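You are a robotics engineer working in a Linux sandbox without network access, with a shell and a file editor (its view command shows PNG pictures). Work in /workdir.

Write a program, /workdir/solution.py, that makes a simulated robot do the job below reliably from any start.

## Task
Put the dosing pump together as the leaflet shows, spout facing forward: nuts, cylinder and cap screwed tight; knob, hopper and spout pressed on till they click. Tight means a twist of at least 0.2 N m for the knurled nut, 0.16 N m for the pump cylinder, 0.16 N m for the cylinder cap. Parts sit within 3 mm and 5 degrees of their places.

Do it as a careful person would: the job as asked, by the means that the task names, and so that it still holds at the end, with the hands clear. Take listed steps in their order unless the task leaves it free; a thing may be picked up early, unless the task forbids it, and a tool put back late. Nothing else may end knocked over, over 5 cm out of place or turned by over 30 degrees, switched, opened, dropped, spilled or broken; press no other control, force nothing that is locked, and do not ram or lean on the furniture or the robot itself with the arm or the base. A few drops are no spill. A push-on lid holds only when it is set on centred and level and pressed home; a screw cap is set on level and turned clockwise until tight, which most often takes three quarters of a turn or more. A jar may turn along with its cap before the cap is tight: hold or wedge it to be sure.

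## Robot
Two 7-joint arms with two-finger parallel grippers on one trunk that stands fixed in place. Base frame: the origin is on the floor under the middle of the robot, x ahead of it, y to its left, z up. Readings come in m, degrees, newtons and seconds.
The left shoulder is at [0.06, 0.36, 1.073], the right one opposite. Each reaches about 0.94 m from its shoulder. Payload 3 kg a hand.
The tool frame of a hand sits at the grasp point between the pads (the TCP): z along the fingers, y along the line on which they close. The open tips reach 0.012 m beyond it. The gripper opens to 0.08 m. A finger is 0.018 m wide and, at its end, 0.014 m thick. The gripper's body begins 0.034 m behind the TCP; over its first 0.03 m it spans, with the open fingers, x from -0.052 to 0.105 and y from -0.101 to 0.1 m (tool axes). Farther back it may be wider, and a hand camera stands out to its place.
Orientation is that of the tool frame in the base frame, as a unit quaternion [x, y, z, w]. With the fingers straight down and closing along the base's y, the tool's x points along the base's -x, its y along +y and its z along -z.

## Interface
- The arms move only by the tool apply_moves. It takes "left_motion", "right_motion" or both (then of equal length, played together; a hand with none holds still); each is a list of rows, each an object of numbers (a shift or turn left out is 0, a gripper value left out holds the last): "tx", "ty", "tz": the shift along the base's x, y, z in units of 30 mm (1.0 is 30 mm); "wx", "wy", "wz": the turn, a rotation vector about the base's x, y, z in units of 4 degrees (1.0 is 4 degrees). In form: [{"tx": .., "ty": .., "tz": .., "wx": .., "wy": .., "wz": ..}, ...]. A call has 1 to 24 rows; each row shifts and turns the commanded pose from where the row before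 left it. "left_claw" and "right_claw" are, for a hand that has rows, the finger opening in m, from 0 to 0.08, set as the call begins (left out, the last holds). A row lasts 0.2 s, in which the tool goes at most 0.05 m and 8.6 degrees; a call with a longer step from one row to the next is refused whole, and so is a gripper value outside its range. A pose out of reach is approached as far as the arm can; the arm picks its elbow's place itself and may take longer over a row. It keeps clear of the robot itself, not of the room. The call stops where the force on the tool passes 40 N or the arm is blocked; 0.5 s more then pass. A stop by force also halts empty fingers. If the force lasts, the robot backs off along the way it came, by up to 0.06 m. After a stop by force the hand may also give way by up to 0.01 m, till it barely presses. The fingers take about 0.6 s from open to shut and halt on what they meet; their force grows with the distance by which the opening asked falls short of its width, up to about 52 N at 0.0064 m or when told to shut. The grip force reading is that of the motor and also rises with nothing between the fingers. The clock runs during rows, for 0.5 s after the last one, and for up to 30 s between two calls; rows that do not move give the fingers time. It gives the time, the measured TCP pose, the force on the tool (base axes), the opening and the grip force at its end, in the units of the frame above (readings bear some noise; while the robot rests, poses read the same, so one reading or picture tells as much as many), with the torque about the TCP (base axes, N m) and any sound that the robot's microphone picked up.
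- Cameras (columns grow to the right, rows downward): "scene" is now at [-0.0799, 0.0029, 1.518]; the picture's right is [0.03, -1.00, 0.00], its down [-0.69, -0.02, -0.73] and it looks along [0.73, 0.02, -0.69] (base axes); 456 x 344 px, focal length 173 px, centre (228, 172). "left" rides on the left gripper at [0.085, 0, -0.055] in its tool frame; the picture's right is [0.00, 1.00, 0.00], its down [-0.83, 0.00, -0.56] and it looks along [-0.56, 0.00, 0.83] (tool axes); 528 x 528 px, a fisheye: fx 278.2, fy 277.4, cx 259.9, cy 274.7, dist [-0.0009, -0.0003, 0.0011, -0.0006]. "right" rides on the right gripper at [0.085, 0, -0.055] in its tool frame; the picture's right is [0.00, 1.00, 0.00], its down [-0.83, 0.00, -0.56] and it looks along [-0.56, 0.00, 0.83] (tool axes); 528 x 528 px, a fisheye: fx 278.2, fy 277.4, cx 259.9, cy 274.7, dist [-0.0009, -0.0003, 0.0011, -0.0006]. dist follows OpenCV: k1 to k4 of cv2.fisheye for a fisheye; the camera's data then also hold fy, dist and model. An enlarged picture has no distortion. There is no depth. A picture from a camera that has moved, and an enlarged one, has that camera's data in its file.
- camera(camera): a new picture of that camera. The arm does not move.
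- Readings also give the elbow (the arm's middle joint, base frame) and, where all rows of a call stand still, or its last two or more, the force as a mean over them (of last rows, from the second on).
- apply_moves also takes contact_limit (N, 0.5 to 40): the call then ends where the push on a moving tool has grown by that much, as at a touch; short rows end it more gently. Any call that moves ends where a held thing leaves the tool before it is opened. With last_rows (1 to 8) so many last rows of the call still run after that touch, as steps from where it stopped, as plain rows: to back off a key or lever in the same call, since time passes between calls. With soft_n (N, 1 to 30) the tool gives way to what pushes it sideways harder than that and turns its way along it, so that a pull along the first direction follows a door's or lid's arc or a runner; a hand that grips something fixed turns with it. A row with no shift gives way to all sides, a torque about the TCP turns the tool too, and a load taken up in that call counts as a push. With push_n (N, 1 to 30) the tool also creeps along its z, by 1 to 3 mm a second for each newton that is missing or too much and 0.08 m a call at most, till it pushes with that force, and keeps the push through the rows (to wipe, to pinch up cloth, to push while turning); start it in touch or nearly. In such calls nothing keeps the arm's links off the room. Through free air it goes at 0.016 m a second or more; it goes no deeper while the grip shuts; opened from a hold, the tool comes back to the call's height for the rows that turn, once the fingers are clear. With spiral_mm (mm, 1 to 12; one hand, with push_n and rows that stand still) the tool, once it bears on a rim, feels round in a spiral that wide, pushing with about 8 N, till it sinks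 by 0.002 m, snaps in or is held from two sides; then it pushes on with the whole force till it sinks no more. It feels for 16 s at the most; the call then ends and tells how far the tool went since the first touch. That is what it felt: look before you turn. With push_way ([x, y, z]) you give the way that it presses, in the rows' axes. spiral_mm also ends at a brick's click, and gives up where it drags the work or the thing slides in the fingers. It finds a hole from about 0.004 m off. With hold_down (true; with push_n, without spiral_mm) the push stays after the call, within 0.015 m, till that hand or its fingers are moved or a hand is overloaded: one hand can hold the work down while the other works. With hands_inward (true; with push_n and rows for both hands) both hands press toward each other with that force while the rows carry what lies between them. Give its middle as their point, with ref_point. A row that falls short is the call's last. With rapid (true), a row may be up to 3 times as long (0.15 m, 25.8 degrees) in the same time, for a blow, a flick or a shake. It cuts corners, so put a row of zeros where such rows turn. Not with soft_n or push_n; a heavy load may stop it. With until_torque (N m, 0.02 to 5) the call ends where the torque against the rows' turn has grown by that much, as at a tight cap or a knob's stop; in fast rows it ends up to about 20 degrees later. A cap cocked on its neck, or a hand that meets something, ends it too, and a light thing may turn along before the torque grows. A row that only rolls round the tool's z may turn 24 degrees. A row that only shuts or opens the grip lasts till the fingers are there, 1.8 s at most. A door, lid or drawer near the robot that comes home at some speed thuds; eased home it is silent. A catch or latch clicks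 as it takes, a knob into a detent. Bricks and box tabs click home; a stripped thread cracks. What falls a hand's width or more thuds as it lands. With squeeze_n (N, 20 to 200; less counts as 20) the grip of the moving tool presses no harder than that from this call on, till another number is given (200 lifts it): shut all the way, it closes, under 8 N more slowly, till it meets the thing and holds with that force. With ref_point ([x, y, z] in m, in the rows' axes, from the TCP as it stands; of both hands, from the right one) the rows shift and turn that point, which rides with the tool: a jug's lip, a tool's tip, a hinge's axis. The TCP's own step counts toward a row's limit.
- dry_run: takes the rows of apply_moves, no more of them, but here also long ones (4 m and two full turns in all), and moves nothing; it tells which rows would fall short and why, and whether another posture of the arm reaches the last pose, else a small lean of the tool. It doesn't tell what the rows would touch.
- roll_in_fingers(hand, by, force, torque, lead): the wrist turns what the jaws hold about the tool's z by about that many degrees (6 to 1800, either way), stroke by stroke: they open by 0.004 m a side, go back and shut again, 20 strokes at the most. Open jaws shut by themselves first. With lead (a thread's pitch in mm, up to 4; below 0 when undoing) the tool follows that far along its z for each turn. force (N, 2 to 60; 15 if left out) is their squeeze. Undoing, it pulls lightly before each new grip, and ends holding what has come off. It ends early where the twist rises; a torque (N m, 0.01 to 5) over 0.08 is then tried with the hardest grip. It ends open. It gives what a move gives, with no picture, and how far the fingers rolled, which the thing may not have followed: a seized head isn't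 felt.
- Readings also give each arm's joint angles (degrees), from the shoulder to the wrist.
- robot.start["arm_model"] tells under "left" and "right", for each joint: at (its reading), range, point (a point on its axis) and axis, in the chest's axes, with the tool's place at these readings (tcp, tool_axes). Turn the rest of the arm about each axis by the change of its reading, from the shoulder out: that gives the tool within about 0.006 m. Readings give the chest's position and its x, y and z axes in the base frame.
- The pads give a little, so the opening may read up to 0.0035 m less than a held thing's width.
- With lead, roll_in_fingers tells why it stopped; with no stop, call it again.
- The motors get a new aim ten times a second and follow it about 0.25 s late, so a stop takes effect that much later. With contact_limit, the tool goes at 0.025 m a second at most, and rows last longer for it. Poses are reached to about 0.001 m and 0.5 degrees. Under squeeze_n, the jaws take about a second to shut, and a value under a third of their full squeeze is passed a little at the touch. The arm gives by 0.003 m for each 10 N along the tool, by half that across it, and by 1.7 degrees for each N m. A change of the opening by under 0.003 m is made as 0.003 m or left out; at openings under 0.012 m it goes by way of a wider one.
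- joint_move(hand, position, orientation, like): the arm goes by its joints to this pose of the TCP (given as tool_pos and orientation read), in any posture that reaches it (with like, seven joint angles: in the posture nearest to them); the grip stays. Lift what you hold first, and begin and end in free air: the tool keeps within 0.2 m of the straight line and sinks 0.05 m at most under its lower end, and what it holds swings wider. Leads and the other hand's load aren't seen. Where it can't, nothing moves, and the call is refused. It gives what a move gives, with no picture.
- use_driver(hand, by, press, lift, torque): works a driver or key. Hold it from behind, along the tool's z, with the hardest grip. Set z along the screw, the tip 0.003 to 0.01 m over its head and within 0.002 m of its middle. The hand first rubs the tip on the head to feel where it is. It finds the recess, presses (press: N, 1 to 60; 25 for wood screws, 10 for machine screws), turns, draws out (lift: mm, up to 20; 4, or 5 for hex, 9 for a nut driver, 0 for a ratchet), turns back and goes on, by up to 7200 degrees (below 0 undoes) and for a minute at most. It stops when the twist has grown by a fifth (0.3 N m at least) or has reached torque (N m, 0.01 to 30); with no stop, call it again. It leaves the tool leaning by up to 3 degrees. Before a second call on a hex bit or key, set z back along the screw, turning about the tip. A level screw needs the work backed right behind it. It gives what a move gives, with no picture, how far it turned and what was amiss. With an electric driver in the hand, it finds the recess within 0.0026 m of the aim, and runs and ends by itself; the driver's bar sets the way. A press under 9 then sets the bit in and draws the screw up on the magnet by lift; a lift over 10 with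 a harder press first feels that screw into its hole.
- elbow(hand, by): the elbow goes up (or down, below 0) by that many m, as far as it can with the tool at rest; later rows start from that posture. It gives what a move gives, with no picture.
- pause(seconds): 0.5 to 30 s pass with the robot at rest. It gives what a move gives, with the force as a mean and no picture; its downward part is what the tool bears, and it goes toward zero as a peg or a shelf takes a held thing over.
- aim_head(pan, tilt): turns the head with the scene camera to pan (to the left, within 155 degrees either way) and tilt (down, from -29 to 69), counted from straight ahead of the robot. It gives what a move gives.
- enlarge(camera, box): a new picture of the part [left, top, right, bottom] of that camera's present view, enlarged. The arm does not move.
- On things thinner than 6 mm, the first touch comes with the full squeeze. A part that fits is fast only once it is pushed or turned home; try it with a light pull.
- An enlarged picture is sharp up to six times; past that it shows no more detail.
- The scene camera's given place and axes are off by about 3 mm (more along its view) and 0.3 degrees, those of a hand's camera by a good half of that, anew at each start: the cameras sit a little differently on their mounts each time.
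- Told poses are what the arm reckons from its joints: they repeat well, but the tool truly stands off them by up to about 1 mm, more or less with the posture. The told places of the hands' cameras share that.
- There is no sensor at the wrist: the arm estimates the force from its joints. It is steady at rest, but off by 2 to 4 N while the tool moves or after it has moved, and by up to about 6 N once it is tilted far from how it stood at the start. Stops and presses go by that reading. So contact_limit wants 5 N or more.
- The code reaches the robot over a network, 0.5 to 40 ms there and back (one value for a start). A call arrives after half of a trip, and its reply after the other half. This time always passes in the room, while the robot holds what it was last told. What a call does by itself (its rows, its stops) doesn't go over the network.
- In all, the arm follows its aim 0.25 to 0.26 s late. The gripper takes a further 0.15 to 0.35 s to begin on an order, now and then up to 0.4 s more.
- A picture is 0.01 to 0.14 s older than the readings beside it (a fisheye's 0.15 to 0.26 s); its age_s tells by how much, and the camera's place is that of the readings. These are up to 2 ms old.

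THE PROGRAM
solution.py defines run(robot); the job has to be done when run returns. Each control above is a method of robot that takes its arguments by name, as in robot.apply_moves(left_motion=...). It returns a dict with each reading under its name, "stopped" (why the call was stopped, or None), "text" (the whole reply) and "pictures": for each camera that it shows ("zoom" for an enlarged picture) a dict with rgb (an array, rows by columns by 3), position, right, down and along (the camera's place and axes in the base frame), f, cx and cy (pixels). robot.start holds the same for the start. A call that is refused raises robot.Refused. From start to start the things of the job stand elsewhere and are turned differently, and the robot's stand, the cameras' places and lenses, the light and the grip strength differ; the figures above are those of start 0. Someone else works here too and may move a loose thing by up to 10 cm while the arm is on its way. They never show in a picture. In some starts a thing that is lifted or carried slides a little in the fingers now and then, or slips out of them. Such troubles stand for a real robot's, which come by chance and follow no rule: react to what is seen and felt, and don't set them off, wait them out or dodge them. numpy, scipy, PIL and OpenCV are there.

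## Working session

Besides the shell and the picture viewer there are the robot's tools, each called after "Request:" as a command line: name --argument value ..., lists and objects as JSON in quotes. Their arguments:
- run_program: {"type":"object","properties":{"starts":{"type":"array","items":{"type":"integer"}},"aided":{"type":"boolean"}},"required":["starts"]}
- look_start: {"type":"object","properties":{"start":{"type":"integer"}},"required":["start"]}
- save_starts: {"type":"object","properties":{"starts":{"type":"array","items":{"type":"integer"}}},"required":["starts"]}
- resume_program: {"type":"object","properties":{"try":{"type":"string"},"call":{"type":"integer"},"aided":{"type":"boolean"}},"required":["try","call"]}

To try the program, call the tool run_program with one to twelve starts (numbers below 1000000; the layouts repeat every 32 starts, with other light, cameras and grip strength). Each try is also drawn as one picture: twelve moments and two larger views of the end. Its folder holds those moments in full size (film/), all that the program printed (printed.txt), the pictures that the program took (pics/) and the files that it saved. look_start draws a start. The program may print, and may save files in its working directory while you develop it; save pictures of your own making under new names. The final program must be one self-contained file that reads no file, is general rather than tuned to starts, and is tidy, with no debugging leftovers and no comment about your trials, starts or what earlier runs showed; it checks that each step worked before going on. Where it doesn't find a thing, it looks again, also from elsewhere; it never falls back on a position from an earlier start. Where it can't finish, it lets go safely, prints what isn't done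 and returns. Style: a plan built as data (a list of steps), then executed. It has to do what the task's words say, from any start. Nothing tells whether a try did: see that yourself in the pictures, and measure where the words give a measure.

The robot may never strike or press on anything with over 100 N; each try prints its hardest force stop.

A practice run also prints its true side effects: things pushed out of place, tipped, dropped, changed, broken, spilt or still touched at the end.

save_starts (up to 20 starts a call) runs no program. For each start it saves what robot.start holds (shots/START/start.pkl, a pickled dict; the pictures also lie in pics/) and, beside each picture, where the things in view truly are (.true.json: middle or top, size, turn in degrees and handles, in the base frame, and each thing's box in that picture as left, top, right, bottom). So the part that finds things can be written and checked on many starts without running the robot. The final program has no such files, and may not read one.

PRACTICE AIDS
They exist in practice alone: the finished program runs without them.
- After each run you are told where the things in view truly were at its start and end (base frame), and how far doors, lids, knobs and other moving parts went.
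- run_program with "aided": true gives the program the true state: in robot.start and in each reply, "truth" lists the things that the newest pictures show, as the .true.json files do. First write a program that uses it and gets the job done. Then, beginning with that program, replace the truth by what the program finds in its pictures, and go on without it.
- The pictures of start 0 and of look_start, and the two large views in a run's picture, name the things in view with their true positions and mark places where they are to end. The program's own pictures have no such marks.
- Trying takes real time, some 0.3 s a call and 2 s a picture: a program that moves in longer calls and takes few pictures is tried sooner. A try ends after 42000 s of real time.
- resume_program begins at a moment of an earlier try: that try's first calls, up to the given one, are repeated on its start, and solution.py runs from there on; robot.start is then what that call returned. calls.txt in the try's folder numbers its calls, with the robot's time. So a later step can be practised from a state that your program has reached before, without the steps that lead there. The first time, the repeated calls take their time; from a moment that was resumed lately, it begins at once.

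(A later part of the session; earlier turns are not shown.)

```bash
cd /workdir; sed -n 480,961p dev/p3_job.py
```

```text
                continue
            poses = places @ resting(model, np.zeros(3), pointing(0, lean) @ grip[:3, :3])
            tools = poses @ inverse(grip)
            drop = np.max([0 * fixed, 8 * MM - bench.headroom(carried(tools, BODY_POINTS)),
                           MM - bench.headroom(carried(tools, finger_points(width)))], 0)
            tools[:, 2, 3] += drop
            hull = carried(poses, part.hull())
            cost = (fixed + hand.drawbacks(tools, width, posts) + (slant / 11) ** 2 + abs(lean) / 40
                    + (drop / (5 * MM if model.squat or model.length or lying else 1.5 * MM)) ** 2
                    + lack(gaps(hull, posts), 22 * MM, 4 * MM))
            if lying:
                top = poses[:, 0, 2] + 1j * poses[:, 1, 2]
                cost += 18 + (np.angle(top / flat(hand.shoulder - spots[0][0]), deg=True) / 45) ** 2
            elif model.period:
                yaws = np.degrees(np.arctan2(poses[:, 1, 0], poses[:, 0, 0]))
                cost += lack(-np.abs(wrapped(yaws - yaw_of(bench.stand), model.period)), -60, 20 if model.length else 100)
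                cost += lack(bench.headroom(hull), -MM, 0.5 * MM)
            options.append((cost.min(), tools[np.argmin(cost)]))
    return min(options, key=lambda option: option[0])


def set_down(bench, hand):
    """Lets go of the hand's load on a free spot."""
    part, grip = hand.load.part, hand.load.grip
    _, goal = way_down(bench, hand, part, grip, free_spots(bench, hand, part))
    if goal is None:
        raise Setback(f"the {part.kind} can't be set down")
    above = raised(frame(place_of(goal), pointing(heading(goal))), 80 * MM)
    bench.use(hand).travel(above)
    hand.travel(raised(goal, 20 * MM))
    hand.move(raised(goal, -MM), contact_limit=8, still=1)
    pose, hand.load = hand.pose @ grip, None
    if tilt_of(pose) < 45:
        pose = resting(part.model, np.r_[middle_of(part.model, pose)[:2], bench.floor(place_of(pose))], levelled(pose)[:3, :3])
    bench.loose.insert(0, Part(part.kind, pose, stray=True))
    hand.move(claw=hand.width + 12 * MM, still=1)
    clear = drawn_back(hand.aim, 35 * MM)
    hand.move(clear, raised(clear, 20 * MM + part.model.height))
    hand.travel(raised(frame(place_of(hand.aim), above[:3, :3]), 0))


def best_move(bench, part, posts):
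    """The cost, the hand and the hold of the best way to take a part up and set it down better."""
    options = [(np.inf, None, None)]
    for hand in bench.hands:
        picks = []
        for holds in part.holds():
            poses = part.pose @ holds
            holds = holds[(poses[:, 2, 2] < -0.55) & (hand.reach_to_spare(poses) > 0)]
            if len(holds):
                cost = cost_of_taking(bench, hand, part, holds, posts)
                picks.append((cost.min(), holds[np.argmin(cost)]))
        spots = free_spots(bench, hand, part) if picks else None
        for cost, hold in sorted(picks, key=lambda pick: pick[0]):
            if cost < min(2 * HOPELESS, *(option[0] for option in options)):
                grasp = drawn_back(hold, shortfall(bench, part, (part.pose @ hold)[None])[0])
                options.append((cost + way_down(bench, hand, part, inverse(grasp), spots)[0], hand, hold))
    return min(options, key=lambda option: option[0])


def rearrange(bench, part):
    """Sets down better a part that can't be mounted from where it lies, or else moves what is in its way."""
    cost, hand, hold = best_move(bench, part, bench.posts(part))
    options = [(cost, part, hand, hold)]
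    for other in bench.loose if cost > 2 * HOPELESS else ():
        if other is not part and apart(place_of(other.pose), place_of(part.pose)) < 0.15:
            then = best_move(bench, part, bench.posts(part, other))[0]
            if then < cost - 15:
                first, hand, hold = best_move(bench, other, bench.posts(other))
                options.append((first + then + 5, other, hand, hold))
    cost, chosen, hand, hold = min(options, key=lambda option: option[0])
    if cost > 4 * HOPELESS:
        bench.loose.remove(part)
        bench.misses.append(part)
        raise Setback(f"no hand gets at the {part.kind}")
    pick_up(bench, hand, chosen, hold)
    set_down(bench, hand)


# ---------------------------------------------------------------- steps

class Survey:
    """Calibrates the cameras and finds the trays, the parts and the stand."""

    def __str__(self):
        return "finding the parts"

    def do(self, bench):
        for hand, plates in ((bench.right, False), (bench.left, True)):
            bench.use(hand).travel(frame((0.72, 0.39 if plates else -0.22, 1.02), pointing(0)), claw=0.08)
            hand.calibrate()
            view = hand.view()
            bench.note_front(view)
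            kinds = [kind for kind in GRIPS if bool(MODELS[kind].length) == plates]
            tray = bench.note_tray(hand, view)
            bench.scan(hand, kinds, around(place_of(tray), 0.14))
            bench.note_rests(tray)
        bench.find_stand()


class BringNear:
    """Draws the stand by its studs to where the arms can work on it with the tool upright.

    Points of the table are complex numbers here. A stand that is pulled by one stud trails
    behind it like a cart, with TRAIL for its wheelbase."""
    TRAIL = 0.2
    SIDES = np.array([-1, 1])[:, None, None]
    WAYS = np.exp(1j * np.radians(np.arange(0, 360, 15)))[:, None]
    LENGTHS = np.arange(1, 11) * 0.02
    RIM = np.r_[np.add.outer((-60j, 60j), np.linspace(-120, 120, 13)).ravel(),
                np.add.outer((-120, 120), np.linspace(-40j, 40j, 5)).ravel()] * MM

    def __str__(self):
        return "bringing the stand within reach"

    def room(self, bench, centres, axes):
        """How far the stand keeps from the trays, from parts outside them and from tipping over the table's edge."""
        rim = centres[..., None] + axes[..., None] * self.RIM
        strays = [post for part in bench.loose if part.pose[2, 3] < TRAY for post in part.posts()]
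        return np.min([15 * MM + 3 * (rim.real.min(-1) - bench.front)]
                      + [outside(tray, rim).min(-1) for tray in bench.trays.values()]
                      + [np.abs(rim - flat(post)).min(-1) - post[2] for post in strays], 0)

    @staticmethod
    def awkwardness(bench, cover, centres, axes):
        """The cost of working on the stand there: for reach and for turning the cover to fit it."""
        left, right = bench.hands
        studs = np.max([np.abs(centres + u * MM * axes - flat(right.shoulder)) for u in (-STUD, STUD)], 0)
        rolls = [np.angle(axis / (centre - flat(left.shoulder)), deg=True) + 45
                 for centre, axis in ((centres, axes), (flat(place_of(cover)), flat(cover[:, 0])))]
        return (lack(-studs, -0.775, 5 * MM) + lack(-np.abs(centres - flat(left.shoulder)), -0.77, 5 * MM)
                + np.min([strain(rolls[0] + flip) + strain(rolls[1] + flip) for flip in (0, 180)], 0).clip(0, 14))

    def pulls(self, bench, centre, axis):
        """Where each pull (by side, way and length) takes the stand, and what it costs."""
        end = axis * self.SIDES
        angle = np.angle(end / self.WAYS)
        after = self.WAYS * np.exp(2j * np.arctan(np.tan(angle / 2) * np.exp(-self.LENGTHS / self.TRAIL)))
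        start = centre + STUD * MM * end
        finish = start + self.WAYS * self.LENGTHS
        centres, axes = finish - STUD * MM * after, after * self.SIDES
        wanted = min(15 * MM, self.room(bench, np.array(centre), np.array(axis)))
        tightest = np.minimum.accumulate(self.room(bench, centres, axes), -1)
        stretch = np.min([np.maximum(np.abs(start - flat(hand.shoulder)), np.abs(finish - flat(hand.shoulder)))
                          for hand in bench.hands], 0)
        cost = (3 + 8 * self.LENGTHS + lack(tightest, wanted, 4 * MM) + lack(-stretch, -0.785, 4 * MM)
                + lack(-np.abs(angle), -1.8, 0.2))
        return np.stack([centres, axes, cost], -1).reshape(-1, 3)

    def best_pull(self, bench):
        """The stud and the shift that begin the best way of up to three pulls; None if the stand may stay."""
        cover = bench.find("cover").pose
        centre, axis = flat(place_of(bench.stand)), flat(bench.stand[:, 0])
        least, choice = self.awkwardness(bench, cover, centre, axis), None
        ends = self.pulls(bench, centre, axis)
        firsts = np.arange(len(ends))
        for pulls_left in (2, 1, 0):
            costs, awkward = ends[:, 2].real, self.awkwardness(bench, cover, ends[:, 0], ends[:, 1])
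            index = np.argmin(costs + awkward)
            if costs[index] + awkward[index] < least:
                least, choice = costs[index] + awkward[index], firsts[index]
            order = [i for i in np.argsort(costs + 0.3 * np.sqrt(awkward))[:20000] if costs[i] + 3 < least]
            if not order or not pulls_left:
                break
            cells = np.round(ends[order, 0] / 0.025) + 1000 * np.round(np.angle(ends[order, 1]) / 0.2)
            order = np.array(order)[np.sort(np.unique(cells, return_index=True)[1])[:150]]
            ends = np.vstack([self.pulls(bench, *ends[i, :2]) + (0, 0, costs[i]) for i in order])
            firsts = np.repeat(firsts[order], len(ends) // len(order))
        if choice is None:
            return None
        side, way, length = np.unravel_index(choice, (2, len(self.WAYS), len(self.LENGTHS)))
        shift = self.WAYS[way, 0] * self.LENGTHS[length]
        return STUD * self.SIDES[side, 0, 0], np.array([shift.real, shift.imag, 0])

    @staticmethod
    def pull(bench, u, shift):
        stud, posts = place_of(bench.site(u, 60)), bench.posts()
        posts = posts[np.linalg.norm(posts[:, :2] - stud[:2], axis=1) > MM]
        poses = np.array([frame(stud, pointing(yaw)) for yaw in range(0, 360, 10)])
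        across = np.abs(poses[:, :3, 0] @ shift) / np.linalg.norm(shift)
        costs = np.array([np.max([hand.drawbacks(frame(share * shift) @ poses, 0.04, posts) for share in (0, 0.5, 1)], 0)
                          + 2 * across + np.abs(hand.roll(poses) - hand.wrist) / 200 + 2 * (hand is not bench.busy)
                          for hand in bench.hands])
        which, index = np.unravel_index(np.argmin(costs), costs.shape)
        hand = bench.use(bench.hands[which])
        hand.travel(raised(poses[index], 60 * MM), claw=0.04)
        bench.measure_stand(hand, stud + lattice((-60, 60), (-60, 60), (-46, 19)))
        grasp = frame(place_of(bench.site(u, 60)), poses[index, :3, :3])
        if hand.move(raised(grasp, 40 * MM), grasp, contact_limit=8):
            raise Setback("the fingers met something on the way to the stud")
        hand.close_on(7.5 * MM, 200)
        hand.move(raised(grasp, 8 * MM), frame(shift + 8 * MM * UP) @ grasp, contact_limit=36)
        hand.move(frame((*hand.aim[:2, 3], grasp[2, 3]), grasp[:3, :3]), stride=4 * MM)
        hand.move(claw=0.04, still=1)
        bench.stand = frame(place_of(hand.pose) - place_of(grasp)) @ bench.stand
        hand.rise(45 * MM)

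    def do(self, bench):
        for _ in range(6):
            pull = self.best_pull(bench)
            if pull is None:
                return
            self.pull(bench, *pull)
            bench.find_stand()


def hand_over(bench, part, height, width, above=35):
    """Brings a hand upright over a fitted part and measures the stand there.

    Gives the hand, and its pose with the TCP on the part's axis at this height (mm) over the table."""
    u = part.pose[0, 3] / MM
    poses = np.array([frame(place_of(bench.site(u, height)), pointing(yaw)) for yaw in range(0, 360, 5)])
    watched = moved(bench.stand @ part.pose, UP * part.model.height)
    costs = np.array([hand.drawbacks(poses, width, bench.posts(part), watched)
                      + np.abs(hand.roll(poses) - hand.wrist) / 100 + 5 * (hand is not bench.busy)
                      for hand in bench.hands])
    which, index = np.unravel_index(np.argmin(costs), costs.shape)
    if costs.min() > 2 * HOPELESS:
        raise Setback(f"no hand gets at the {part.kind}")
    hand = bench.use(bench.hands[which])
    hand.travel(raised(poses[index], above * MM), claw=width)
    bench.measure_stand(hand, part.model.box(bench.stand @ part.pose, 18 * MM), without=part)
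    return hand, frame(place_of(bench.site(u, height)), poses[index, :3, :3])


def push_down(bench, part, depths):
    """Pushes on a fitted part with the fingertips, by these further depths (mm) or till it clicks."""
    top = (part.pose[2, 3] + part.model.height) / MM
    hand, pose = hand_over(bench, part, top + 12, max(0, GRIPS[part.kind].width - 16) * MM)
    hand.settle(raised(pose, 12 * MM))
    hand.clicked, bias = False, hand.force
    hand.rise(-16 * MM, contact_limit=8)
    for depth in depths:
        giving = np.clip(hand.force - bias, -10, 10) * (0.15 * MM, 0.15 * MM, 0)
        if hand.clicked or hand.move(frame(giving - depth * MM * UP) @ hand.aim, stride=9 * MM, firmly=True):
            break
    hand.move(frame((*hand.aim[:2, 3], pose[2, 3] + 35 * MM), hand.aim[:3, :3]), still=2)
    hand.resume_aim()
    return hand.clicked


class Press:
    """Presses a part on till it clicks."""

    def __str__(self):
        return "pressing it on"

    def do(self, bench, part):
        part.fast = part.fast or push_down(bench, part, (4, 4, 4, 3, 9))
        if not part.fast:
            raise Setback(f"the {part.kind} didn't click")


@dataclass
class Screw:
    """Runs a part down its thread in long strokes of the wrist, then tightens it to the torque."""
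    height: float   # of the TCP over the table, mm
    degrees: float  # about how far it turns
    pitch: float
    torque: float
    STROKE = 264

    def __str__(self):
        return "screwing it tight"

    def do(self, bench, part):
        opening = (GRIPS[part.kind].width + 10) * MM
        hand, pose = hand_over(bench, part, self.height, opening)
        hand.move(raised(pose, 25 * MM))
        hand.settle(pose)
        back = hand.wrist - self.STROKE / 2
        for _ in range(int(self.degrees / self.STROKE) + 2):
            hand.spin(back, claw=opening)
            back = -self.STROKE
            if hand.spin(self.STROKE, claw=0, squeeze_n=22, until_torque=0.45):
                break
        hand.spin(hand.wrist, claw=opening)
        tight = any(hand.screw_home(self.torque, self.pitch) for _ in range(3))
        hand.rise(40 * MM, claw=opening, still=2)
        hand.resume_aim()
        if not tight:
            raise Setback(f"the {part.kind} didn't come tight")


@dataclass
class Mount:
    """Brings a part to its place; heights are those of its foot over the table, in mm."""
    kind: str
    u: float        # its place along the stand
    entry: float    # where it meets what guides it
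    release: float  # where it is let go
    home: float     # where it ends
    finish: object = None
    pin: str = ""   # the pin that it is aimed at, if it goes over one
    slack: float = 2.5  # how far over its home it may stay

    def __str__(self):
        side = "" if self.u == 0 else " on the IN side" if self.u < 0 else " on the OUT side"
        return f"setting the {self.kind} in{side}" + (f" and {self.finish}" if self.finish else "")

    def choose(self, bench, part):
        """The cost, the hand, its hold and the part's turn at its place that have the fewest drawbacks."""
        grip, posts = GRIPS[self.kind], bench.posts(part)
        options = [(np.inf,)]
        for hand in () if part.fallen else bench.hands:
            for holds in part.holds():
                picks, places = part.pose @ holds, bench.site(self.u, self.release) @ holds
                if min(hand.reach_to_spare(picks).max(), hand.reach_to_spare(places).max()) < 0:
                    continue
                picking = cost_of_taking(bench, hand, part, holds, posts) + abs(lean_of(holds[0])) / 12
                placing = hand.drawbacks(places, (grip.width + 10) * MM, posts, place_of(bench.site(self.u, self.entry)))
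                cost = picking[:, None] + placing + np.abs(hand.roll(picks)[:, None] - hand.roll(places)) / 100
                i, j = np.unravel_index(np.argmin(cost), cost.shape)
                options.append((cost[i, j], hand, holds[i], holds[j] @ inverse(holds[i])))
        return min(options, key=lambda option: option[0])

    def take(self, bench):
        for bearable in HOPELESS * np.array([1, 2, 2, 2]):
            part = bench.find(self.kind)
            cost, *choice = self.choose(bench, part)
            if cost < bearable:
                hand, hold, turning = choice
                pick_up(bench, hand, part, hold)
                hand.load.goal = frame((self.u * MM, 0, self.release * MM)) @ turning
                return hand
            rearrange(bench, part)
        raise Setback(f"no hand can take the {self.kind} to its place")

    def aim(self, bench, hand):
        """Carries the part over its place, and measures both; gives the part's pose at the entry."""
        load, model = hand.load, MODELS[self.kind]
        entry = raised(load.goal, (self.entry - self.release) * MM)
        hover = raised(bench.stand @ entry, 25 * MM)
        if model.length:
            hover = min((hover @ frame((0, side * 65 * MM, -8 * MM)) for side in (-1, 1)),
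                        key=lambda pose: apart(place_of(pose), hand.shoulder))
        hand.travel(hover @ inverse(load.grip))
        bench.measure_load(hand)
        if model.length:
            picture = bench.measure_stand(hand, model.box(bench.site(0, 14), 30 * MM))
        else:
            picture = bench.measure_stand(hand, moved(bench.stand @ entry, lattice((-32, 32), (-32, 32), -8)))
        entry = bench.stand @ entry
        if self.pin:
            pin = min((bench.site(u, self.entry) for u in ((-STUD, STUD) if model.length else [self.u])),
                      key=lambda pose: apart(place_of(pose), picture.eye))
            tip = fit(picture, group([PINS[self.pin]]), pin, (1.5 * MM, 1.5 * MM, 0.03 * MM, 0.3, 0.3, 1e-3),
                      2 * MM, bench.screens(hand))
            if tip.support > 0.35:
                entry[:2, 3] += tip.pose[:2, 3] - pin[:2, 3]
        return entry

    def lower(self, bench, hand, pose, height):
        """Lowers the part from a pose to a height (mm), and wiggles it off what it catches on.

        Gives the pose into which its guides have led it, or None if it stays caught."""
        part, bottom, caught = hand.load.part, TABLE + height * MM, pose[2, 3]

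        def tool_at(z):
            return frame((*pose[:2, 3], z), pose[:3, :3]) @ inverse(hand.load.grip)

        for radius, swinging in ((2, True), (2, False), (3, True), (3, False), (0, False)):
            hand.move(tool_at(bottom - 1.2 * MM), contact_limit=14 if part.model.length else 9, still=1)
            if part.model.length:
                bench.measure_load(hand)
            now = hand.pose @ hand.load.grip
            spine = moved(now, part.spine())
            highest, low_end = spine[:, 2].max(), spine[np.argmin(spine[:, 2])]
            if highest < caught - 1.5 * MM:
                pose, caught = levelled(now), highest
            if highest < bottom + 1.8 * MM:
                return pose
            if radius:
                hand.move(tool_at(highest + 0.5 * MM), contact_limit=25)
                one_end_in = highest > low_end[2] + 2.5 * MM
                hand.wiggle(4 * MM, radius * MM, low_end if swinging and one_end_in else None, contact_limit=25)
        return None

    def set_in(self, bench):
        hand = bench.busy
        if hand.load and (hand.load.goal is None or hand.load.tries == 2):
            set_down(bench, hand)
        if not hand.load:
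            hand = self.take(bench)
        hand.load.tries += 1
        entry, plate = self.aim(bench, hand), MODELS[self.kind].length > 0
        if plate:
            hand.move(raised(entry, 17 * MM) @ inverse(hand.load.grip))
        hand.settle(raised(entry, 4 * MM) @ inverse(hand.load.grip))
        hand.clicked, pose = False, entry
        for height in (*(STUD_STAGES if plate else ()), self.release):
            pose = self.lower(bench, hand, pose, height)
            if pose is None:
                hand.rise(entry[2, 3] + 8 * MM - (hand.pose @ hand.load.grip)[2, 3], contact_limit=25)
                raise Setback(f"the {self.kind} didn't go in")
        part = Part(self.kind, hand.load.goal, hand.clicked)
        bench.fitted.append(part)
        hand.load = None
        hand.move(claw=hand.width + 10 * MM, still=1)
        hand.rise((110 if plate else 35) * MM, still=2)
        hand.resume_aim()
        return part

    def check(self, bench, part):
        """Makes sure that the part is at home; else it counts as loose, or as lost."""
        hand = bench.busy
        part.pose[2, 3] = self.home * MM
        bench.measure_stand(hand, part.model.box(bench.stand @ part.pose, 18 * MM), without=part)
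        seen = bench.inspect(hand, part)
        if seen is None:
            bench.fitted.remove(part)
            bench.last_seen[self.kind] = place_of(bench.stand @ part.pose)
            raise Setback(f"the {self.kind} is not at its place")
        if moved(seen, part.spine())[:, 2].max() > TABLE + (self.home + self.slack) * MM:
            if not self.finish:
                bench.fitted.remove(part)
                bench.loose.insert(0, Part(self.kind, seen))
            raise Setback(f"the {self.kind} sits too high")

    def do(self, bench):
        part = next((part for part in bench.fitted if part.kind == self.kind and abs(part.pose[0, 3] - self.u * MM) < MM), None)
        if part is None:
            part = self.set_in(bench)
        elif not self.finish:
            hand_over(bench, part, self.entry + 30, 0.08, 70 if part.model.length else 0)
        if self.finish:
            self.finish.do(bench, part)
        self.check(bench, part)


NUT = Screw(height=84, degrees=2200, pitch=1.25, torque=0.3)
PLAN = [
    Survey(),
    BringNear(),
    Mount("block", 0, entry=79, release=14, home=14, pin="stud"),
    Mount("seat", -PORT, entry=44, release=38, home=26),
    Mount("seat", PORT, entry=44, release=38, home=26),
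    Mount("ball", -PORT, entry=47, release=47, home=32),
    Mount("ball", PORT, entry=47, release=47, home=32),
    Mount("gasket", 0, entry=79, release=55.5, home=44, pin="stud", slack=9),
    Mount("cover", 0, entry=79, release=47, home=47, pin="stud"),
    Mount("nut", -STUD, entry=79, release=75, home=67, finish=NUT, pin="stud"),
    Mount("nut", STUD, entry=79, release=75, home=67, finish=NUT, pin="stud"),
    Mount("cylinder", 0, entry=67, release=61, home=57, finish=Screw(height=128, degrees=720, pitch=1.5, torque=0.25)),
    Mount("piston", 0, entry=133, release=72, home=72),
    Mount("cap", 0, entry=172, release=128, home=124, pin="rod",
          finish=Screw(height=144, degrees=720, pitch=1.5, torque=0.25)),
    Mount("knob", 0, entry=172, release=165, home=164, finish=Press(), pin="rod"),
    Mount("hopper", -PORT, entry=67, release=58, home=57, finish=Press()),
    Mount("spout", PORT, entry=67, release=58, home=57, finish=Press()),
]
ATTEMPTS = 10


def carry_out(step, bench, refused):
    """Does a step, with further attempts after setbacks; tells whether it is done."""
    for attempt in range(ATTEMPTS):
        try:
            if attempt:
                bench.recover()
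            step.do(bench)
            return True
        except (Setback, refused) as trouble:
            print(f"Setback in {step}: {trouble}")
    return False


def run(robot):
    bench = Bench(robot)
    remaining = list(PLAN)
    while remaining and carry_out(remaining[0], bench, robot.Refused):
        print(f"Done: {remaining.pop(0)}")
    for step in remaining:
        print(f"Not done: {step}")
    try:
        if remaining:
            bench.recover()
        if bench.busy and bench.busy.load:
            set_down(bench, bench.busy)
        bench.use(None)
    except (Setback, robot.Refused) as trouble:
        print(f"Not done: taking the hands away ({trouble})")
```

```bash
cd /workdir; cat dev/hook.py; cat tools/dev.sh tools/lg.sh tools/rep.py; wc -l tools/*.py; ls runs | tail -20; ls data
```

```text
# ================================================================ development hook (not part of the final program)
import os, pickle, time as _time
np.set_printoptions(precision=4, suppress=True, linewidth=200)
_LOG = open("log.txt", "w", buffering=1)
_G = dict(n=0, t=0.0, truth=None, pic=0, bench=None, fits=[], picture=None, depth=0)
print_ = print
def log(*a):
    _log_fits(); print_(f"[{_G['n']:4d} {_G['t']:6.1f}]", *a, file=_LOG)
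def _mm(v, d=1): return np.round(np.asarray(v, float) / MM, d).tolist()

class Spy:
    def __init__(self, robot): self._r = robot; self.start = robot.start; self.Refused = robot.Refused
    def __getattr__(self, name):
        f = getattr(self._r, name)
        def call(**kw):
            _G['n'] += 1
            try: reply = f(**kw)
            except self.Refused as e:
                log('REFUSED', name, e); raise
            if 'truth' in reply and name in ('camera', 'enlarge'): _G['truth'] = reply['truth']
            if name in ('camera', 'enlarge'):
                _G['data'] = reply['pictures']['zoom' if name == 'enlarge' else kw['camera']]
                return reply
            t0, _G['t'] = _G['t'], reply.get('t', _G['t'])
            side = kw.get('hand') or ('left' if 'left_motion' in kw else 'right')
            rows = kw.get(side + '_motion', [])
            opts = {k.replace(side + '_', ''): (round(v, 4) if isinstance(v, float) else v) for k, v in kw.items() if not k.endswith('_motion') and k != 'hand'}
            pose = frame(reply[side + '_tool_pos'], Rotation.from_quat(reply[side + '_orientation']).as_matrix())
            extra = [l[:260] for l in reply['text'].split('\n') if l.strip() and not l.startswith(('t:', 'left_', 'right_', 'left joints', 'right joints', 'chest', 'head'))]
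            log(f"  {side[0].upper()} {name[:5]} r{len(rows)} dt{_G['t'] - t0:.1f}", opts or '', _mm(pose[:3, 3]), f"y{heading(pose):.0f} l{lean_of(pose):.0f} q7 {reply[side + '_joint angles'][6]:.0f} ez{reply[side + '_elbow'][2]:.2f}",
                'F', reply[side + '_force'], f"w{reply[side + '_width'] / MM:.1f}", *extra)
            return reply
        return call

def _state(b):
    P = lambda p: (p.kind, p.pose.copy(), p.fast, p.stray, p.snags)
    return dict(stand=b.stand, loose=[P(p) for p in b.loose], fitted=[P(p) for p in b.fitted], last_seen=dict(b.last_seen), trays=dict(b.trays), front=b.front, misses=[P(p) for p in b.misses], terraces=list(b.terraces), stand_moved=b.stand_moved,
                busy=b.busy and b.busy.side,
                hands=[dict({k: v for k, v in h.__dict__.items() if k not in ('robot', 'bench', 'lens', 'load')}, lens=dict(h.lens.__dict__, rgb=np.zeros((528, 528, 0))),
                            load=h.load and (P(h.load.part), h.load.grip, h.load.goal)) for h in b.hands])
def _restore(robot, s):
    b = Bench.__new__(Bench); hs = []
    for d in s['hands']:
        h = Hand.__new__(Hand); h.__dict__.update(d); h.robot, h.bench = robot, b
        h.lens = Picture.__new__(Picture); h.lens.__dict__.update(d['lens'])
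        h.load = d['load'] and Load(Part(*d['load'][0]), *d['load'][1:]); hs.append(h)
    b.hands = b.left, b.right = tuple(hs)
    b.busy = s['busy'] and getattr(b, s['busy'])
    b.stand, b.last_seen, b.trays, b.front = s['stand'], s['last_seen'], s['trays'], s['front']
    b.misses, b.stand_moved, b.terraces = [Part(*p) for p in s.get('misses', []) if len(p) > 2], s.get('stand_moved', False), s.get('terraces', [])
    b.loose, b.fitted = [Part(*p) for p in s['loose']], [Part(*p) for p in s['fitted']]
    return b

def _flush():
    _log_fits()
    p = _G['picture']
    if p is None: return
    im = np.clip(p.rgb * 175, 0, 255).astype(np.uint8)[:, :, ::-1].copy()
    raw = im.copy()
    for model, seen, hidden, points in _G['fits']:
        for q in p.project(points): cv2.circle(im, tuple(np.round(q).astype(int).tolist()), 1, (255, 0, 255) if seen.support > .3 else (0, 200, 255), -1)
    cv2.imwrite(f"v/{_G['pic']:03d}.jpg", im, [1, 85])
    _G['picture'], _G['fits'] = None, []

def _watch(name):
    old = getattr(Hand, name)
    def new(self, *a):
        _flush()
        p = old(self, *a)
        _G['pic'] += 1; _G['picture'] = p
        d = dict(_G['data']); d['rgb'] = cv2.imencode('.png', np.asarray(d['rgb']), [16, 1])[1]
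        pickle.dump(dict(data=d, pose=p.pose, side=self.side, state=_state(_G['bench']), truth=_G['truth'], n=_G['n']), open(f"v/{_G['pic']:03d}.pkl", 'wb'))
        log(f"picture {_G['pic']} {self.side} {name} f{p.focal[0]:.0f}")
        return p
    setattr(Hand, name, new)
_watch('view'); _watch('closeup')

def _true(kind, near):
    ts = [t for t in _G['truth'] or [] if t['name'].split()[-1].rstrip('0123456789_') == kind or t['name'].split()[1:2] == [kind]]
    return min(ts, key=lambda t: apart(t['centre'], near)) if ts else None
def _against(kind, pose):
    t = _true(kind, place_of(pose))
    if t is None: return ''
    m = MODELS[kind]
    c = moved(pose, (0, -0.0205 if kind == 'spout' else 0, m.height / 2))
    return f"| err {_mm(c[:2] - t['centre'][:2])} z {_mm(pose[2, 3] - t['foot_top_z'][0])} yaw {wrapped(yaw_of(pose) - t['yaw'], m.period) if m.period else 0:.1f} tilt {t.get('tilt')}"

_fit = fit
_BEST = {}
def _log_fits():
    for kind, (score, text, drawn) in _BEST.items():
        print_(f"[{_G['n']:4d} {_G['t']:6.1f}]", text, file=_LOG)
        if drawn[0] is _G['picture']:
            p, model, seen, hidden = drawn
            _G['fits'].append((model, seen, hidden, moved(seen.pose, outline(p, model, seen.pose, hidden)[0])))
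    _BEST.clear()
def fit(picture, model, guess, spread=None, slide=3 * MM, hidden=None, axes=None):
    seen = _fit(picture, model, guess, spread, slide, hidden, axes)
    kind = next((k for k, m in MODELS.items() if m.shapes is model.shapes), None)
    if kind is None and model.shapes[0] is MODELS['stand']: kind = 'stand'
    score = seen.score if _G['depth'] else seen.support
    if (score > 0.2 or not _G['depth']) and score >= _BEST.get(kind, [0])[0]:
        _BEST[kind] = (score, f"    fit {kind} sup {seen.support:.2f} col {seen.colour:.2f} at {_mm(place_of(seen.pose))} yaw {yaw_of(seen.pose):.1f} tilt {tilt_of(seen.pose):.1f} shift {_mm(place_of(seen.pose) - place_of(guess))} "
                       + (_against(kind, seen.pose) if kind and kind != 'tray' else ''), (picture, model, seen, hidden))
    return seen
def _deep(f):
    def g(*a, **k):
        _G['depth'] += 1
        try: return f(*a, **k)
        finally: _G['depth'] -= 1
    return g
detect, detect_stray, fit_fallen = _deep(detect), _deep(detect_stray), _deep(fit_fallen)
_best_move, _set_down, _choose = best_move, set_down, Mount.choose
def best_move(bench, part, posts):
    t = _time.process_time(); r = _best_move(bench, part, posts)
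    log(f"plan move {part.kind} tilt {tilt_of(part.pose):.0f} at {_mm(middle_of(part.model, part.pose), 0)} cost {r[0]:.1f}",
        r[1] and f"{r[1].side} lean {lean_of(part.pose @ r[2]):.0f} heading {heading(part.pose @ r[2]):.0f} waist {r[2][2, 3] / MM:.0f}", f"cpu {_time.process_time() - t:.1f}")
    return r
def set_down(bench, hand):
    log('set down', hand.load.part.kind); _set_down(bench, hand); log('is down', _mm(place_of(bench.loose[0].pose), 0), f"tilt {tilt_of(bench.loose[0].pose):.0f}")
def _choose_logged(self, bench, part):
    r = _choose(self, bench, part); log(f"plan mount {part.kind} tilt {tilt_of(part.pose):.0f} cost {r[0]:.1f}"); return r
Mount.choose = _choose_logged

_print = print
def print(*a, **k):
    _print(*a, **k)
    if 'file' not in k: log('>>>', *a)

_carry_out = carry_out
def carry_out(step, bench, refused):
    _G['bench'] = bench
    index = next(i for i, s in enumerate(_FULL) if s is step)
    pickle.dump(dict(_state(bench), step=index, n=_G['n']), open(f"s{index:02d}.pkl", 'wb'))
    log(f"=== step {index}: {step}   cpu {_time.process_time():.0f} wall {_time.time() - _G['t0']:.0f}")
    return _carry_out(step, bench, refused)

_FULL, _run, _Bench = list(PLAN), run, Bench
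def run(robot):
    global Bench
    os.makedirs('v', exist_ok=True); _G['t0'] = _time.time()
    spy = Spy(robot)
    if RESUME:
        s = pickle.load(open(RESUME, 'rb')); _G['n'] = s['n']
        b = _restore(spy, s); Bench = lambda robot: b
        PLAN[:] = PLAN[s['step']:LAST]
    else:
        PLAN[:] = PLAN[:LAST]
    try: _run(spy)
    finally:
        _flush(); log(f"end cpu {_time.process_time():.0f} wall {_time.time() - _G['t0']:.0f}")
RESUME, LAST = None, None
#!/bin/bash
# dev.sh [last_step] [resume_pickle]
cd /workdir; cat dev/p1_vision.py dev/p2_arm.py dev/p3_job.py dev/hook.py > solution.py
[ -n "$1" ] && echo "LAST = $1" >> solution.py
[ -n "$2" ] && echo "RESUME = '$2'" >> solution.py
python3 -c "import ast;ast.parse(open('/workdir/solution.py').read())"
#!/bin/bash
# lg.sh run first_step [last_step] [maxlines]
a=$2; b=$((${3:-$2}+1))
awk -v a="=== step $a:" -v b="=== step $b:" 'index($0,a){p=1} index($0,b){p=0} p' /workdir/runs/$1/log.txt | sed -E 's/ stops so far[^s]*st at [0-9]+ N//; s/stopped in row ([0-9]+) \([a-z]+ hand\): the force on the tool changed.*/STOP-contact r\1/; s/; the commanded pose is now.*//; s/\(the readings are from.*//; s/ apply / /; s/ ez[0-9.]+//; s/^\[ *([0-9]+) +([0-9]+)\.[0-9]\] +/\1 /; s/contact_limit/cl/; s/squeeze_n/sq/; s/[{}'"'"']//g; s/ col 0.00//; s/ tilt 0$//; s/, /,/g; s/ (left|right) (closeup|view) f[0-9]+//' | awk '/picture/{pic=$3; next} {if(pic!="" && /fit/){printf "p%s ",pic; pic=""} print}' | cut -c1-${W:-210} | head -${4:-200}
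# replay helpers: load a picture saved by the hook
exec(open('/workdir/tools/whole.py').read())
_h=open('/workdir/dev/hook.py').read()
exec(_h[_h.index('def _restore'):_h.index('def _flush')])
def shot(run,n):
    d=pickle.load(open(glob.glob(f'/workdir/runs/{run}/v/{n:03d}.pkl')[0] if isinstance(n,int) else n,'rb'))
    d['data']['rgb']=cv2.imdecode(d['data']['rgb'],1)
    b=_restore(None,d['state']); h=getattr(b,d['side'])
    return Picture(d['data'],d['pose'],h.white),b,h,d['truth']
   19 tools/cam.py
   30 tools/common.py
   23 tools/fits.py
   20 tools/hough.py
   28 tools/ik.py
   12 tools/inhand.py
   22 tools/kin.py
   11 tools/mont.py
    9 tools/rep.py
   12 tools/slides.py
   17 tools/t_ball.py
    6 tools/t_cal.py
   20 tools/t_detect.py
   35 tools/t_drop.py
   21 tools/t_fallen.py
   18 tools/t_load.py
   79 tools/t_plan.py
   83 tools/t_plan2.py
   21 tools/t_scan.py
   31 tools/t_stand.py
   16 tools/whole.py
  533 total
030_start4
030_start6
030_start9
031_start9
032_start10
032_start4
032_start6
032_start9
033_start1
033_start13
033_start25
033_start8
034_start2
034_start3
034_start5
034_start7
035_start0
035_start17
035_start29
035_start9
cal
inhand.pkl
leaflet
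r016
r021
r022
r024
r026
r027
s1.pkl
s10.pkl
s2.pkl
s3.pkl
s4.pkl
s5.pkl
s6.pkl
s7.pkl
s8.pkl
s9.pkl
survey
```

```bash
cd /workdir; cat tools/t_scan.py tools/t_plan2.py tools/t_drop.py tools/whole.py; cat dev/x17.py
```

```text
exec(open('/workdir/tools/whole.py').read())
class R: pass
for i in sorted(map(int,os.listdir('/workdir/data/survey'))):
    fs=sorted(glob.glob(f'/workdir/data/survey/{i}/*.png')); D=[load(f) for f in fs]
    r=R(); r.start=pickle.load(open(f'/workdir/shots/{i}/start.pkl','rb')); b=Bench(r); T=things(i)
    L=Picture(D[0],white=white(D[0])); W=Picture(D[1],white=white(D[1])); Z=Picture(D[2],white=white(D[1]))
    b.left.pose=frame((.70,.32,1.04),pointing(0)); b.right.pose=frame((.72,-.2,1.0),pointing(0))
    b.left.view=lambda:L; b.right.view=lambda:W; b.right.closeup=lambda p:Z
    out=f'{i:2d}'; t0=time.process_time()
    for hand,plates in ((b.right,False),(b.left,True)):
        v=hand.view(); b.note_front(v); t=b.note_tray(hand,v); c=flat(place_of(t)); sc=fit(v,MODELS['tray'],b.trays[hand.side],hidden=hand.hides)
        kinds=[k for k in GRIPS if bool(MODELS[k].length)==plates]
        mid=np.mean([true_pose(x)[:2,3] for x in T if x['name'].split()[1] in kinds],0)
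        out+=f' front {b.front:.3f} tray {sc.support:.2f} {sc.colour:.2f} yaw {wrapped(yaw_of(b.trays[hand.side])-[x for x in T if x['name'].split()[1]==('block' if plates else 'spout')][0]['yaw'],180):.1f} off {np.array([c.real,c.imag])-mid}'
        b.scan(hand,kinds,around((c.real,c.imag),.14)); b.note_rests(t)
    print(out,'%.1fs'%(time.process_time()-t0))
    o=''
    for p in b.loose:
        tr=min((true_pose(t) for t in T if t['name'].split()[1]==p.kind),key=lambda q:apart(q[:2,3],p.pose[:2,3]))
        o+=f' {p.kind[:4]} {apart(tr[:2,3],p.pose[:2,3])*1e3:.0f}'+(f'/{wrapped(yaw_of(p.pose)-yaw_of(tr),p.model.period):.0f}' if p.model.period else '')
    print('  ',len(b.loose),o)
# mock robot: checks the planning (no physics, no vision). usage: t_plan2.py [starts]; env DROP=n random fallen poses per start
exec(open('/workdir/tools/whole.py').read())
exec(open('/workdir/tools/ik.py').read().split("if __name__")[0]) if os.environ.get('IK') else None
class Mock:
    class Refused(Exception): pass
    def __init__(s,i):
        s.start=pickle.load(open(f'/workdir/shots/{i}/start.pkl','rb')); s.r={k:v for k,v in s.start.items() if k!='pictures'}; s.t=0; s.T=things(i); s.calls=0
        s.P={h:frame(s.r[h+'_tool_pos'],Rotation.from_quat(s.r[h+'_orientation']).as_matrix()) for h in ('left','right')}
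        s.stand=true_pose([t for t in s.T if 'stand' in t['name']][0]); s.stud=None; s.worst={}; s.drags=[]; s.step=''; s.next_width=None
    def w(s,k,v):
        if v<s.worst.get(k,(9e9,))[0]: s.worst[k]=(v,s.step)
    def apply_moves(s,**k):
        side='left' if 'left_motion' in k else 'right'; h=getattr(s.b,side); rows=k[side+'_motion']; assert 1<=len(rows)<=24; s.calls+=1
        if side+'_claw' in k:
            c=k[side+'_claw']
            if c==0 and s.next_width is not None: c,s.next_width=s.next_width,None
            s.stud=abs(c-7.5*MM)<1e-9
            s.r[side+'_width']=c; s.t+=.6
        for r in rows:
            v=np.array([r.get(x,0) for x in ROW_KEYS],float); sh=v[:3]*.03; ro=v[3:]*4
            assert np.linalg.norm(sh)<=.05 and (np.linalg.norm(ro)<=8.6 or (abs(ro[2])<=24.001 and not sh.any()))
            s.t+=max(.2,np.linalg.norm(sh)/.025 if 'contact_limit' in k else 0)
            P=s.P[side]
            if s.stud and np.hypot(*sh[:2])>1e-4:
                c=flat(s.stand[:2,3]); a=flat(s.stand[:2,0]); g=flat(P[:2,3]); sd=np.sign(((g-c)/a).real); w=flat(sh)/abs(flat(sh))
                e=w*np.exp(2j*np.arctan(np.tan(np.angle(a*sd/w)/2)*np.exp(-abs(flat(sh))/.2))); c=c+.093*a*sd+flat(sh)-.093*e
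                s.stand=upright((c.real,c.imag,TABLE),np.degrees(np.angle(e*sd)))
            s.P[side]=P=frame(P[:3,3]+sh,Rotation.from_rotvec(np.radians(ro)).as_matrix()@P[:3,:3])
            s.w('reach',h.reach_to_spare(P)*1e3); s.w('roll',164-abs(h.roll(P)))
            posts=s.b.posts(); posts=posts[np.hypot(*(posts[:,:2]-P[:2,3]).T)>.012]
            if len(posts) and not s.stud: s.w('gap',gaps(moved(P,BODY_POINTS),posts)*1e3)
            s.w('ground',s.b.headroom(moved(P,BODY_POINTS))*1e3)
            s.w('leaf',(.92-moved(P,BODY_POINTS)[:,0].max())*1e3)
        s.t+=.5
        s.r[side+'_tool_pos']=P[:3,3]; s.r[side+'_orientation']=Rotation.from_matrix(P[:3,:3]).as_quat(); s.r[side+'_joint angles']=[0]*6+[h.roll(P)*h.sign-45]
        r=dict(s.r,stopped=None)
        if 'contact_limit' not in k and len(rows)==1 and -.2<rows[0].get('tz',0)<-.1 and not h.load: r['heard']='snap'
        return r
    def roll_in_fingers(s,**k): s.t+=13; return dict(s.r,stopped='torque asked for')
_close=Hand.close_on
def close_on(self,width,squeeze): self.robot.next_width=width; _close(self,width,squeeze)
Hand.close_on=close_on; Hand.calibrate=lambda s:None; Hand.view=lambda s:None
class Eye: eye=np.zeros(3)
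def setup(i):
    m=Mock(i); b=m.b=Bench(m)
    b.note_front=lambda p:setattr(b,'front',FRONT[i])
    def note_tray(hand,p):
        if hand.side=='left': q=true_pose([t for t in m.T if 'gasket' in t['name']][0])
        else: q=upright(true_pose([t for t in m.T if 'knob' in t['name']][0])[:3,3],[t for t in m.T if 'spout' in t['name']][0]['yaw'])@frame((-.033,0,0))
        q[2,3]=TABLE; b.trays[hand.side]=q
        b.terraces += [(q, 286 * MM, 246 * MM, TABLE + 11 * MM), (q, 264 * MM, 224 * MM, TRAY)]
        return q
    b.note_tray=note_tray
    b.scan=lambda h,kinds,a,stray=False:b.loose.extend(Part(t['name'].split()[1],true_pose(t)) for t in m.T if t['name'].split()[1] in kinds)
    def find_stand():
        next(b.lookouts((.75,.06) if b.stand is None else place_of(b.stand))); b.stand=m.stand.copy(); m.drags.append((*m.stand[:2,3].round(3).tolist(),round(yaw_of(m.stand))))
    b.find_stand=find_stand; b.measure_loose=b.measure_load=lambda *a,**k:None; b.measure_stand=lambda *a,**k:Eye
    b.inspect=lambda h,p:b.stand@p.pose
    return m,b
fit=lambda *a,**k:Sighting(a[2],0,0)
LOG=[]
_choose,_best_move,_pick=Mount.choose,best_move,pick_up
def choose(self,bench,part):
    c=_choose(self,bench,part)
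    if c[0]>LIMIT and not part.fallen: LOG.append(f'{part.kind[:4]}:{c[1].side[0]}{lean_of(c[2]):.0f}={c[0]:.0f}' if len(c)>1 else f'{part.kind[:4]}:none')
    return c
def best_move(bench,part,posts):
    c=_best_move(bench,part,posts); LOG.append(f'[mv {part.kind[:4]} t{tilt_of(part.pose):.0f} '+(f'{c[1].side[0]} l{lean_of(part.pose@c[2]):.0f} w{c[2][2,3]/MM:.0f} ={c[0]:.0f}]' if c[1] else 'none]')); return c
Mount.choose=choose; LIMIT=9
def go(i):
    m,b=setup(i); LOG.clear(); t0=time.process_time()
    for st in PLAN:
        m.step=getattr(st,'kind',type(st).__name__)[:4]
        try: st.do(b)
        except Setback as e: LOG.append(f'FAIL {m.step} {e}'); break
    print(i,f't{m.t:.0f} cpu{time.process_time()-t0:.0f} n{len(m.drags)-1}',m.drags[-1],' '.join(f'{k}{v[0]:.0f}({v[1]})' for k,v in m.worst.items()),*LOG,flush=True)
FRONT={}
for i in range(32):
    d=pickle.load(open(f'/workdir/shots/{i}/start.pkl','rb'))['pictures']['scene']; p=Picture(d,white=(1,1,1))
    im,_=p.plan(np.array([.49,.50,.535,.55,.59,.6]),np.arange(-.1,.1,.005),TABLE); v=np.median(im.sum(-1),1)
    FRONT[i]=.52 if abs(v[2:4].mean()-v[4:].mean())<abs(v[2:4].mean()-v[:2].mean()) else .57
if __name__=='__main__':
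    for i in (map(int,sys.argv[1:]) if sys.argv[1:] else range(32)): go(i)
# planning test: parts in random fallen poses. usage: t_drop.py seed count [kinds]
import sys; args=sys.argv[1:]; sys.argv=['x']; __name__='m'
exec(open('/workdir/tools/t_plan2.py').read())
import copy
rng=np.random.default_rng(int(args[0])); LIMIT=12
kinds=args[2].split(',') if len(args)>2 else [k for k in GRIPS if not MODELS[k].length]
def prepared(i,kind):
    m,b=setup(i)
    for st in PLAN[:2]: st.do(b)
    for st in PLAN[2:]:
        if st.kind==kind: return m,b,st
        p=b.find(st.kind); b.loose.remove(p); b.fitted.append(Part(st.kind,frame((st.u*MM,0,st.home*MM))))
def scatter(b,st,part):
    model=part.model; src=place_of(part.pose); dst=place_of(b.site(st.u,0)); posts=b.posts(part)
    while True:
        share=0 if rng.random()<.5 else rng.random()
        place=src+(dst-src)*share+np.r_[rng.normal(0,.04,2),0]; place[2]=b.floor(place)
        tilt=0 if model.length or not model.coat else rng.choice([0,90,180] if model.squat else [0,90,90])
        tilt={'piston':{90:85},'hopper':{90:100 if rng.random()<.5 else 72}}.get(part.kind,{}).get(tilt,tilt)
        yaw=yaw_of(part.pose)+rng.normal(0,15) if model.length else rng.uniform(0,360)
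        q=Part(part.kind,resting(model,place,turn('ZYZ',(yaw,tilt,rng.choice([9,171]) if tilt else 0))),stray=True)
        hull=moved(q.pose,q.hull()); low=hull[hull[:,2]<hull[:,2].min()+.004]
        be,ab=beside_and_above(hull,posts)
        if place[0]>b.front+.03 and place[0]<.9 and not ((be<0)&(ab<0)).any() and (model.length or b.headroom(low)>-.003-.002*(tilt>0)):
            if model.length: q.pose[2,3]-=min(0,b.headroom(hull))
            return q
for n in range(int(args[1])):
    i=int(rng.integers(32)); kind=kinds[n%len(kinds)]
    m,b,st=prepared(i,kind); part=b.find(kind); q=scatter(b,st,part); b.loose[b.loose.index(part)]=q
    where='tray' if b.in_tray(place_of(q.pose)) else 'stand' if b.floor(place_of(q.pose))>TABLE else 'table'
    head=f'{n} s{i} {kind} t{tilt_of(q.pose):.0f} {where} ({q.pose[0,3]:.2f},{q.pose[1,3]:.2f})'
    LOG.clear(); m.worst={}; m.step=''; t0=time.process_time(); m.t=0
    try: hand=st.take(b); res='ok'
    except Setback as e: res=f'FAIL {e}'
    print(head,res,f't{m.t:.0f} cpu{time.process_time()-t0:.1f}',' '.join(f'{k}{v[0]:.0f}' for k,v in m.worst.items() if v[0]<{'leaf':-30,'roll':15}.get(k,5)),*LOG,flush=True)
import sys,glob,time,os; sys.path.insert(0,'/workdir/tools')
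from cam import load
from kin import things,pickle
for f in ('p1_vision','p2_arm','p3_job'): exec(compile(open(f'/workdir/dev/{f}.py').read(),f,'exec'))
np.set_printoptions(precision=3,suppress=True,linewidth=200)
def white(d):
    p=Picture(d,white=(1,1,1)); im,ok=p.plan(np.arange(.58,.9,.004),p.eye[1]+np.arange(-.3,.3,.004),TABLE)
    im=im[ok]; L=im.sum(1); return np.median(im[L>np.median(L)],0)
def true_pose(t):
    c=np.array(t['centre']); n=t['name'].split()[1]
    if n=='spout': c=c+turn('z',t['yaw'])@[0,0.0205,0]
    return upright([c[0],c[1],t['foot_top_z'][0] if n!='spout' else .745],t['yaw'] if MODELS[n].period else 0)
def draw(p,model,pose,im=None,hidden=None,k=1):
    if im is None: im=cv2.resize(np.clip(p.rgb*175,0,255).astype(np.uint8),None,fx=k,fy=k,interpolation=cv2.INTER_CUBIC)
    for q in p.project(moved(pose,outline(p,model,pose,hidden)[0])): cv2.circle(im,tuple(np.round((q+.5)*k-.5).astype(int).tolist()),1,(255,0,255),-1)
    return im
# practice experiment: tip every part out of the hand, then let the program's recovery take it again
def _truth_of(kind, near):
    ts = [t for t in _G['truth'] or [] if kind in t['name'].split()[-1]]
    return min(ts, key=lambda t: apart(t['centre'], near)) if ts else None
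def _run(robot):
    bench = Bench(robot); _G['bench'] = bench
    Survey().do(bench); 
    rng = np.random.default_rng(int(abs(bench.stand[0, 3]) * 1e6))
    BringNear().do(bench)
    kinds = list(rng.permutation(KINDS))
    for kind in kinds[:COUNT]:
        step = next(s for s in _FULL[2:] if s.kind == kind)
        log(f'=== step {_FULL.index(step)}: test {kind}')
        try:
            hand = step.take(bench)
            start = hand.aim.copy(); plate = MODELS[kind].length > 0
            way = place_of(bench.stand)[:2] - start[:2, 3]; way /= np.linalg.norm(way)
            top = frame((*(way * rng.uniform(0.0, 0.07 if plate else 0.12)), 0.07)) @ start
            hand.move(raised(start, 0.07), top)
            if not plate:
                out = start[:2, 3] - hand.shoulder[:2]; bearing = np.degrees(np.arctan2(out[1], out[0])) + rng.uniform(-60, 60)
                hand.move(frame(place_of(top), turn('z', bearing) @ turn('y', -rng.uniform(25, 40)) @ turn('z', -bearing) @ top[:3, :3]))
            hand.move(claw=hand.width + 14 * MM, still=2)
            hand.move(top)
        except (Setback, robot.Refused) as e:
            print('before', kind, str(e)[:60])
        t0, told = _G['t'], False
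        for attempt in range(6):
            try:
                bench.recover()
                if bench.busy.load: set_down(bench, bench.busy)
                if not told:
                    part = bench.find(kind); t = _truth_of(kind, middle_of(part.model, part.pose)); told = True
                    print('DROP', kind, f'seen tilt {tilt_of(part.pose):.0f}', t and (t['tilt'], t['centre']), f'{_G["t"] - t0:.0f}s')
                hand = step.take(bench)
                hand.rise(0.05, still=2); bench.measure_load(hand)
                t = _truth_of(kind, place_of(hand.pose))
                print('  HELD', kind, f'{_G["t"] - t0:.0f}s', t and t['tilt'])
                set_down(bench, hand)
                break
            except (Setback, robot.Refused) as e:
                print('  setback', str(e)[:70])
        else:
            print('  FAILED', kind)
KINDS = ['seat', 'nut', 'cylinder', 'piston', 'cap', 'knob', 'hopper', 'spout', 'gasket']; COUNT = 6
```

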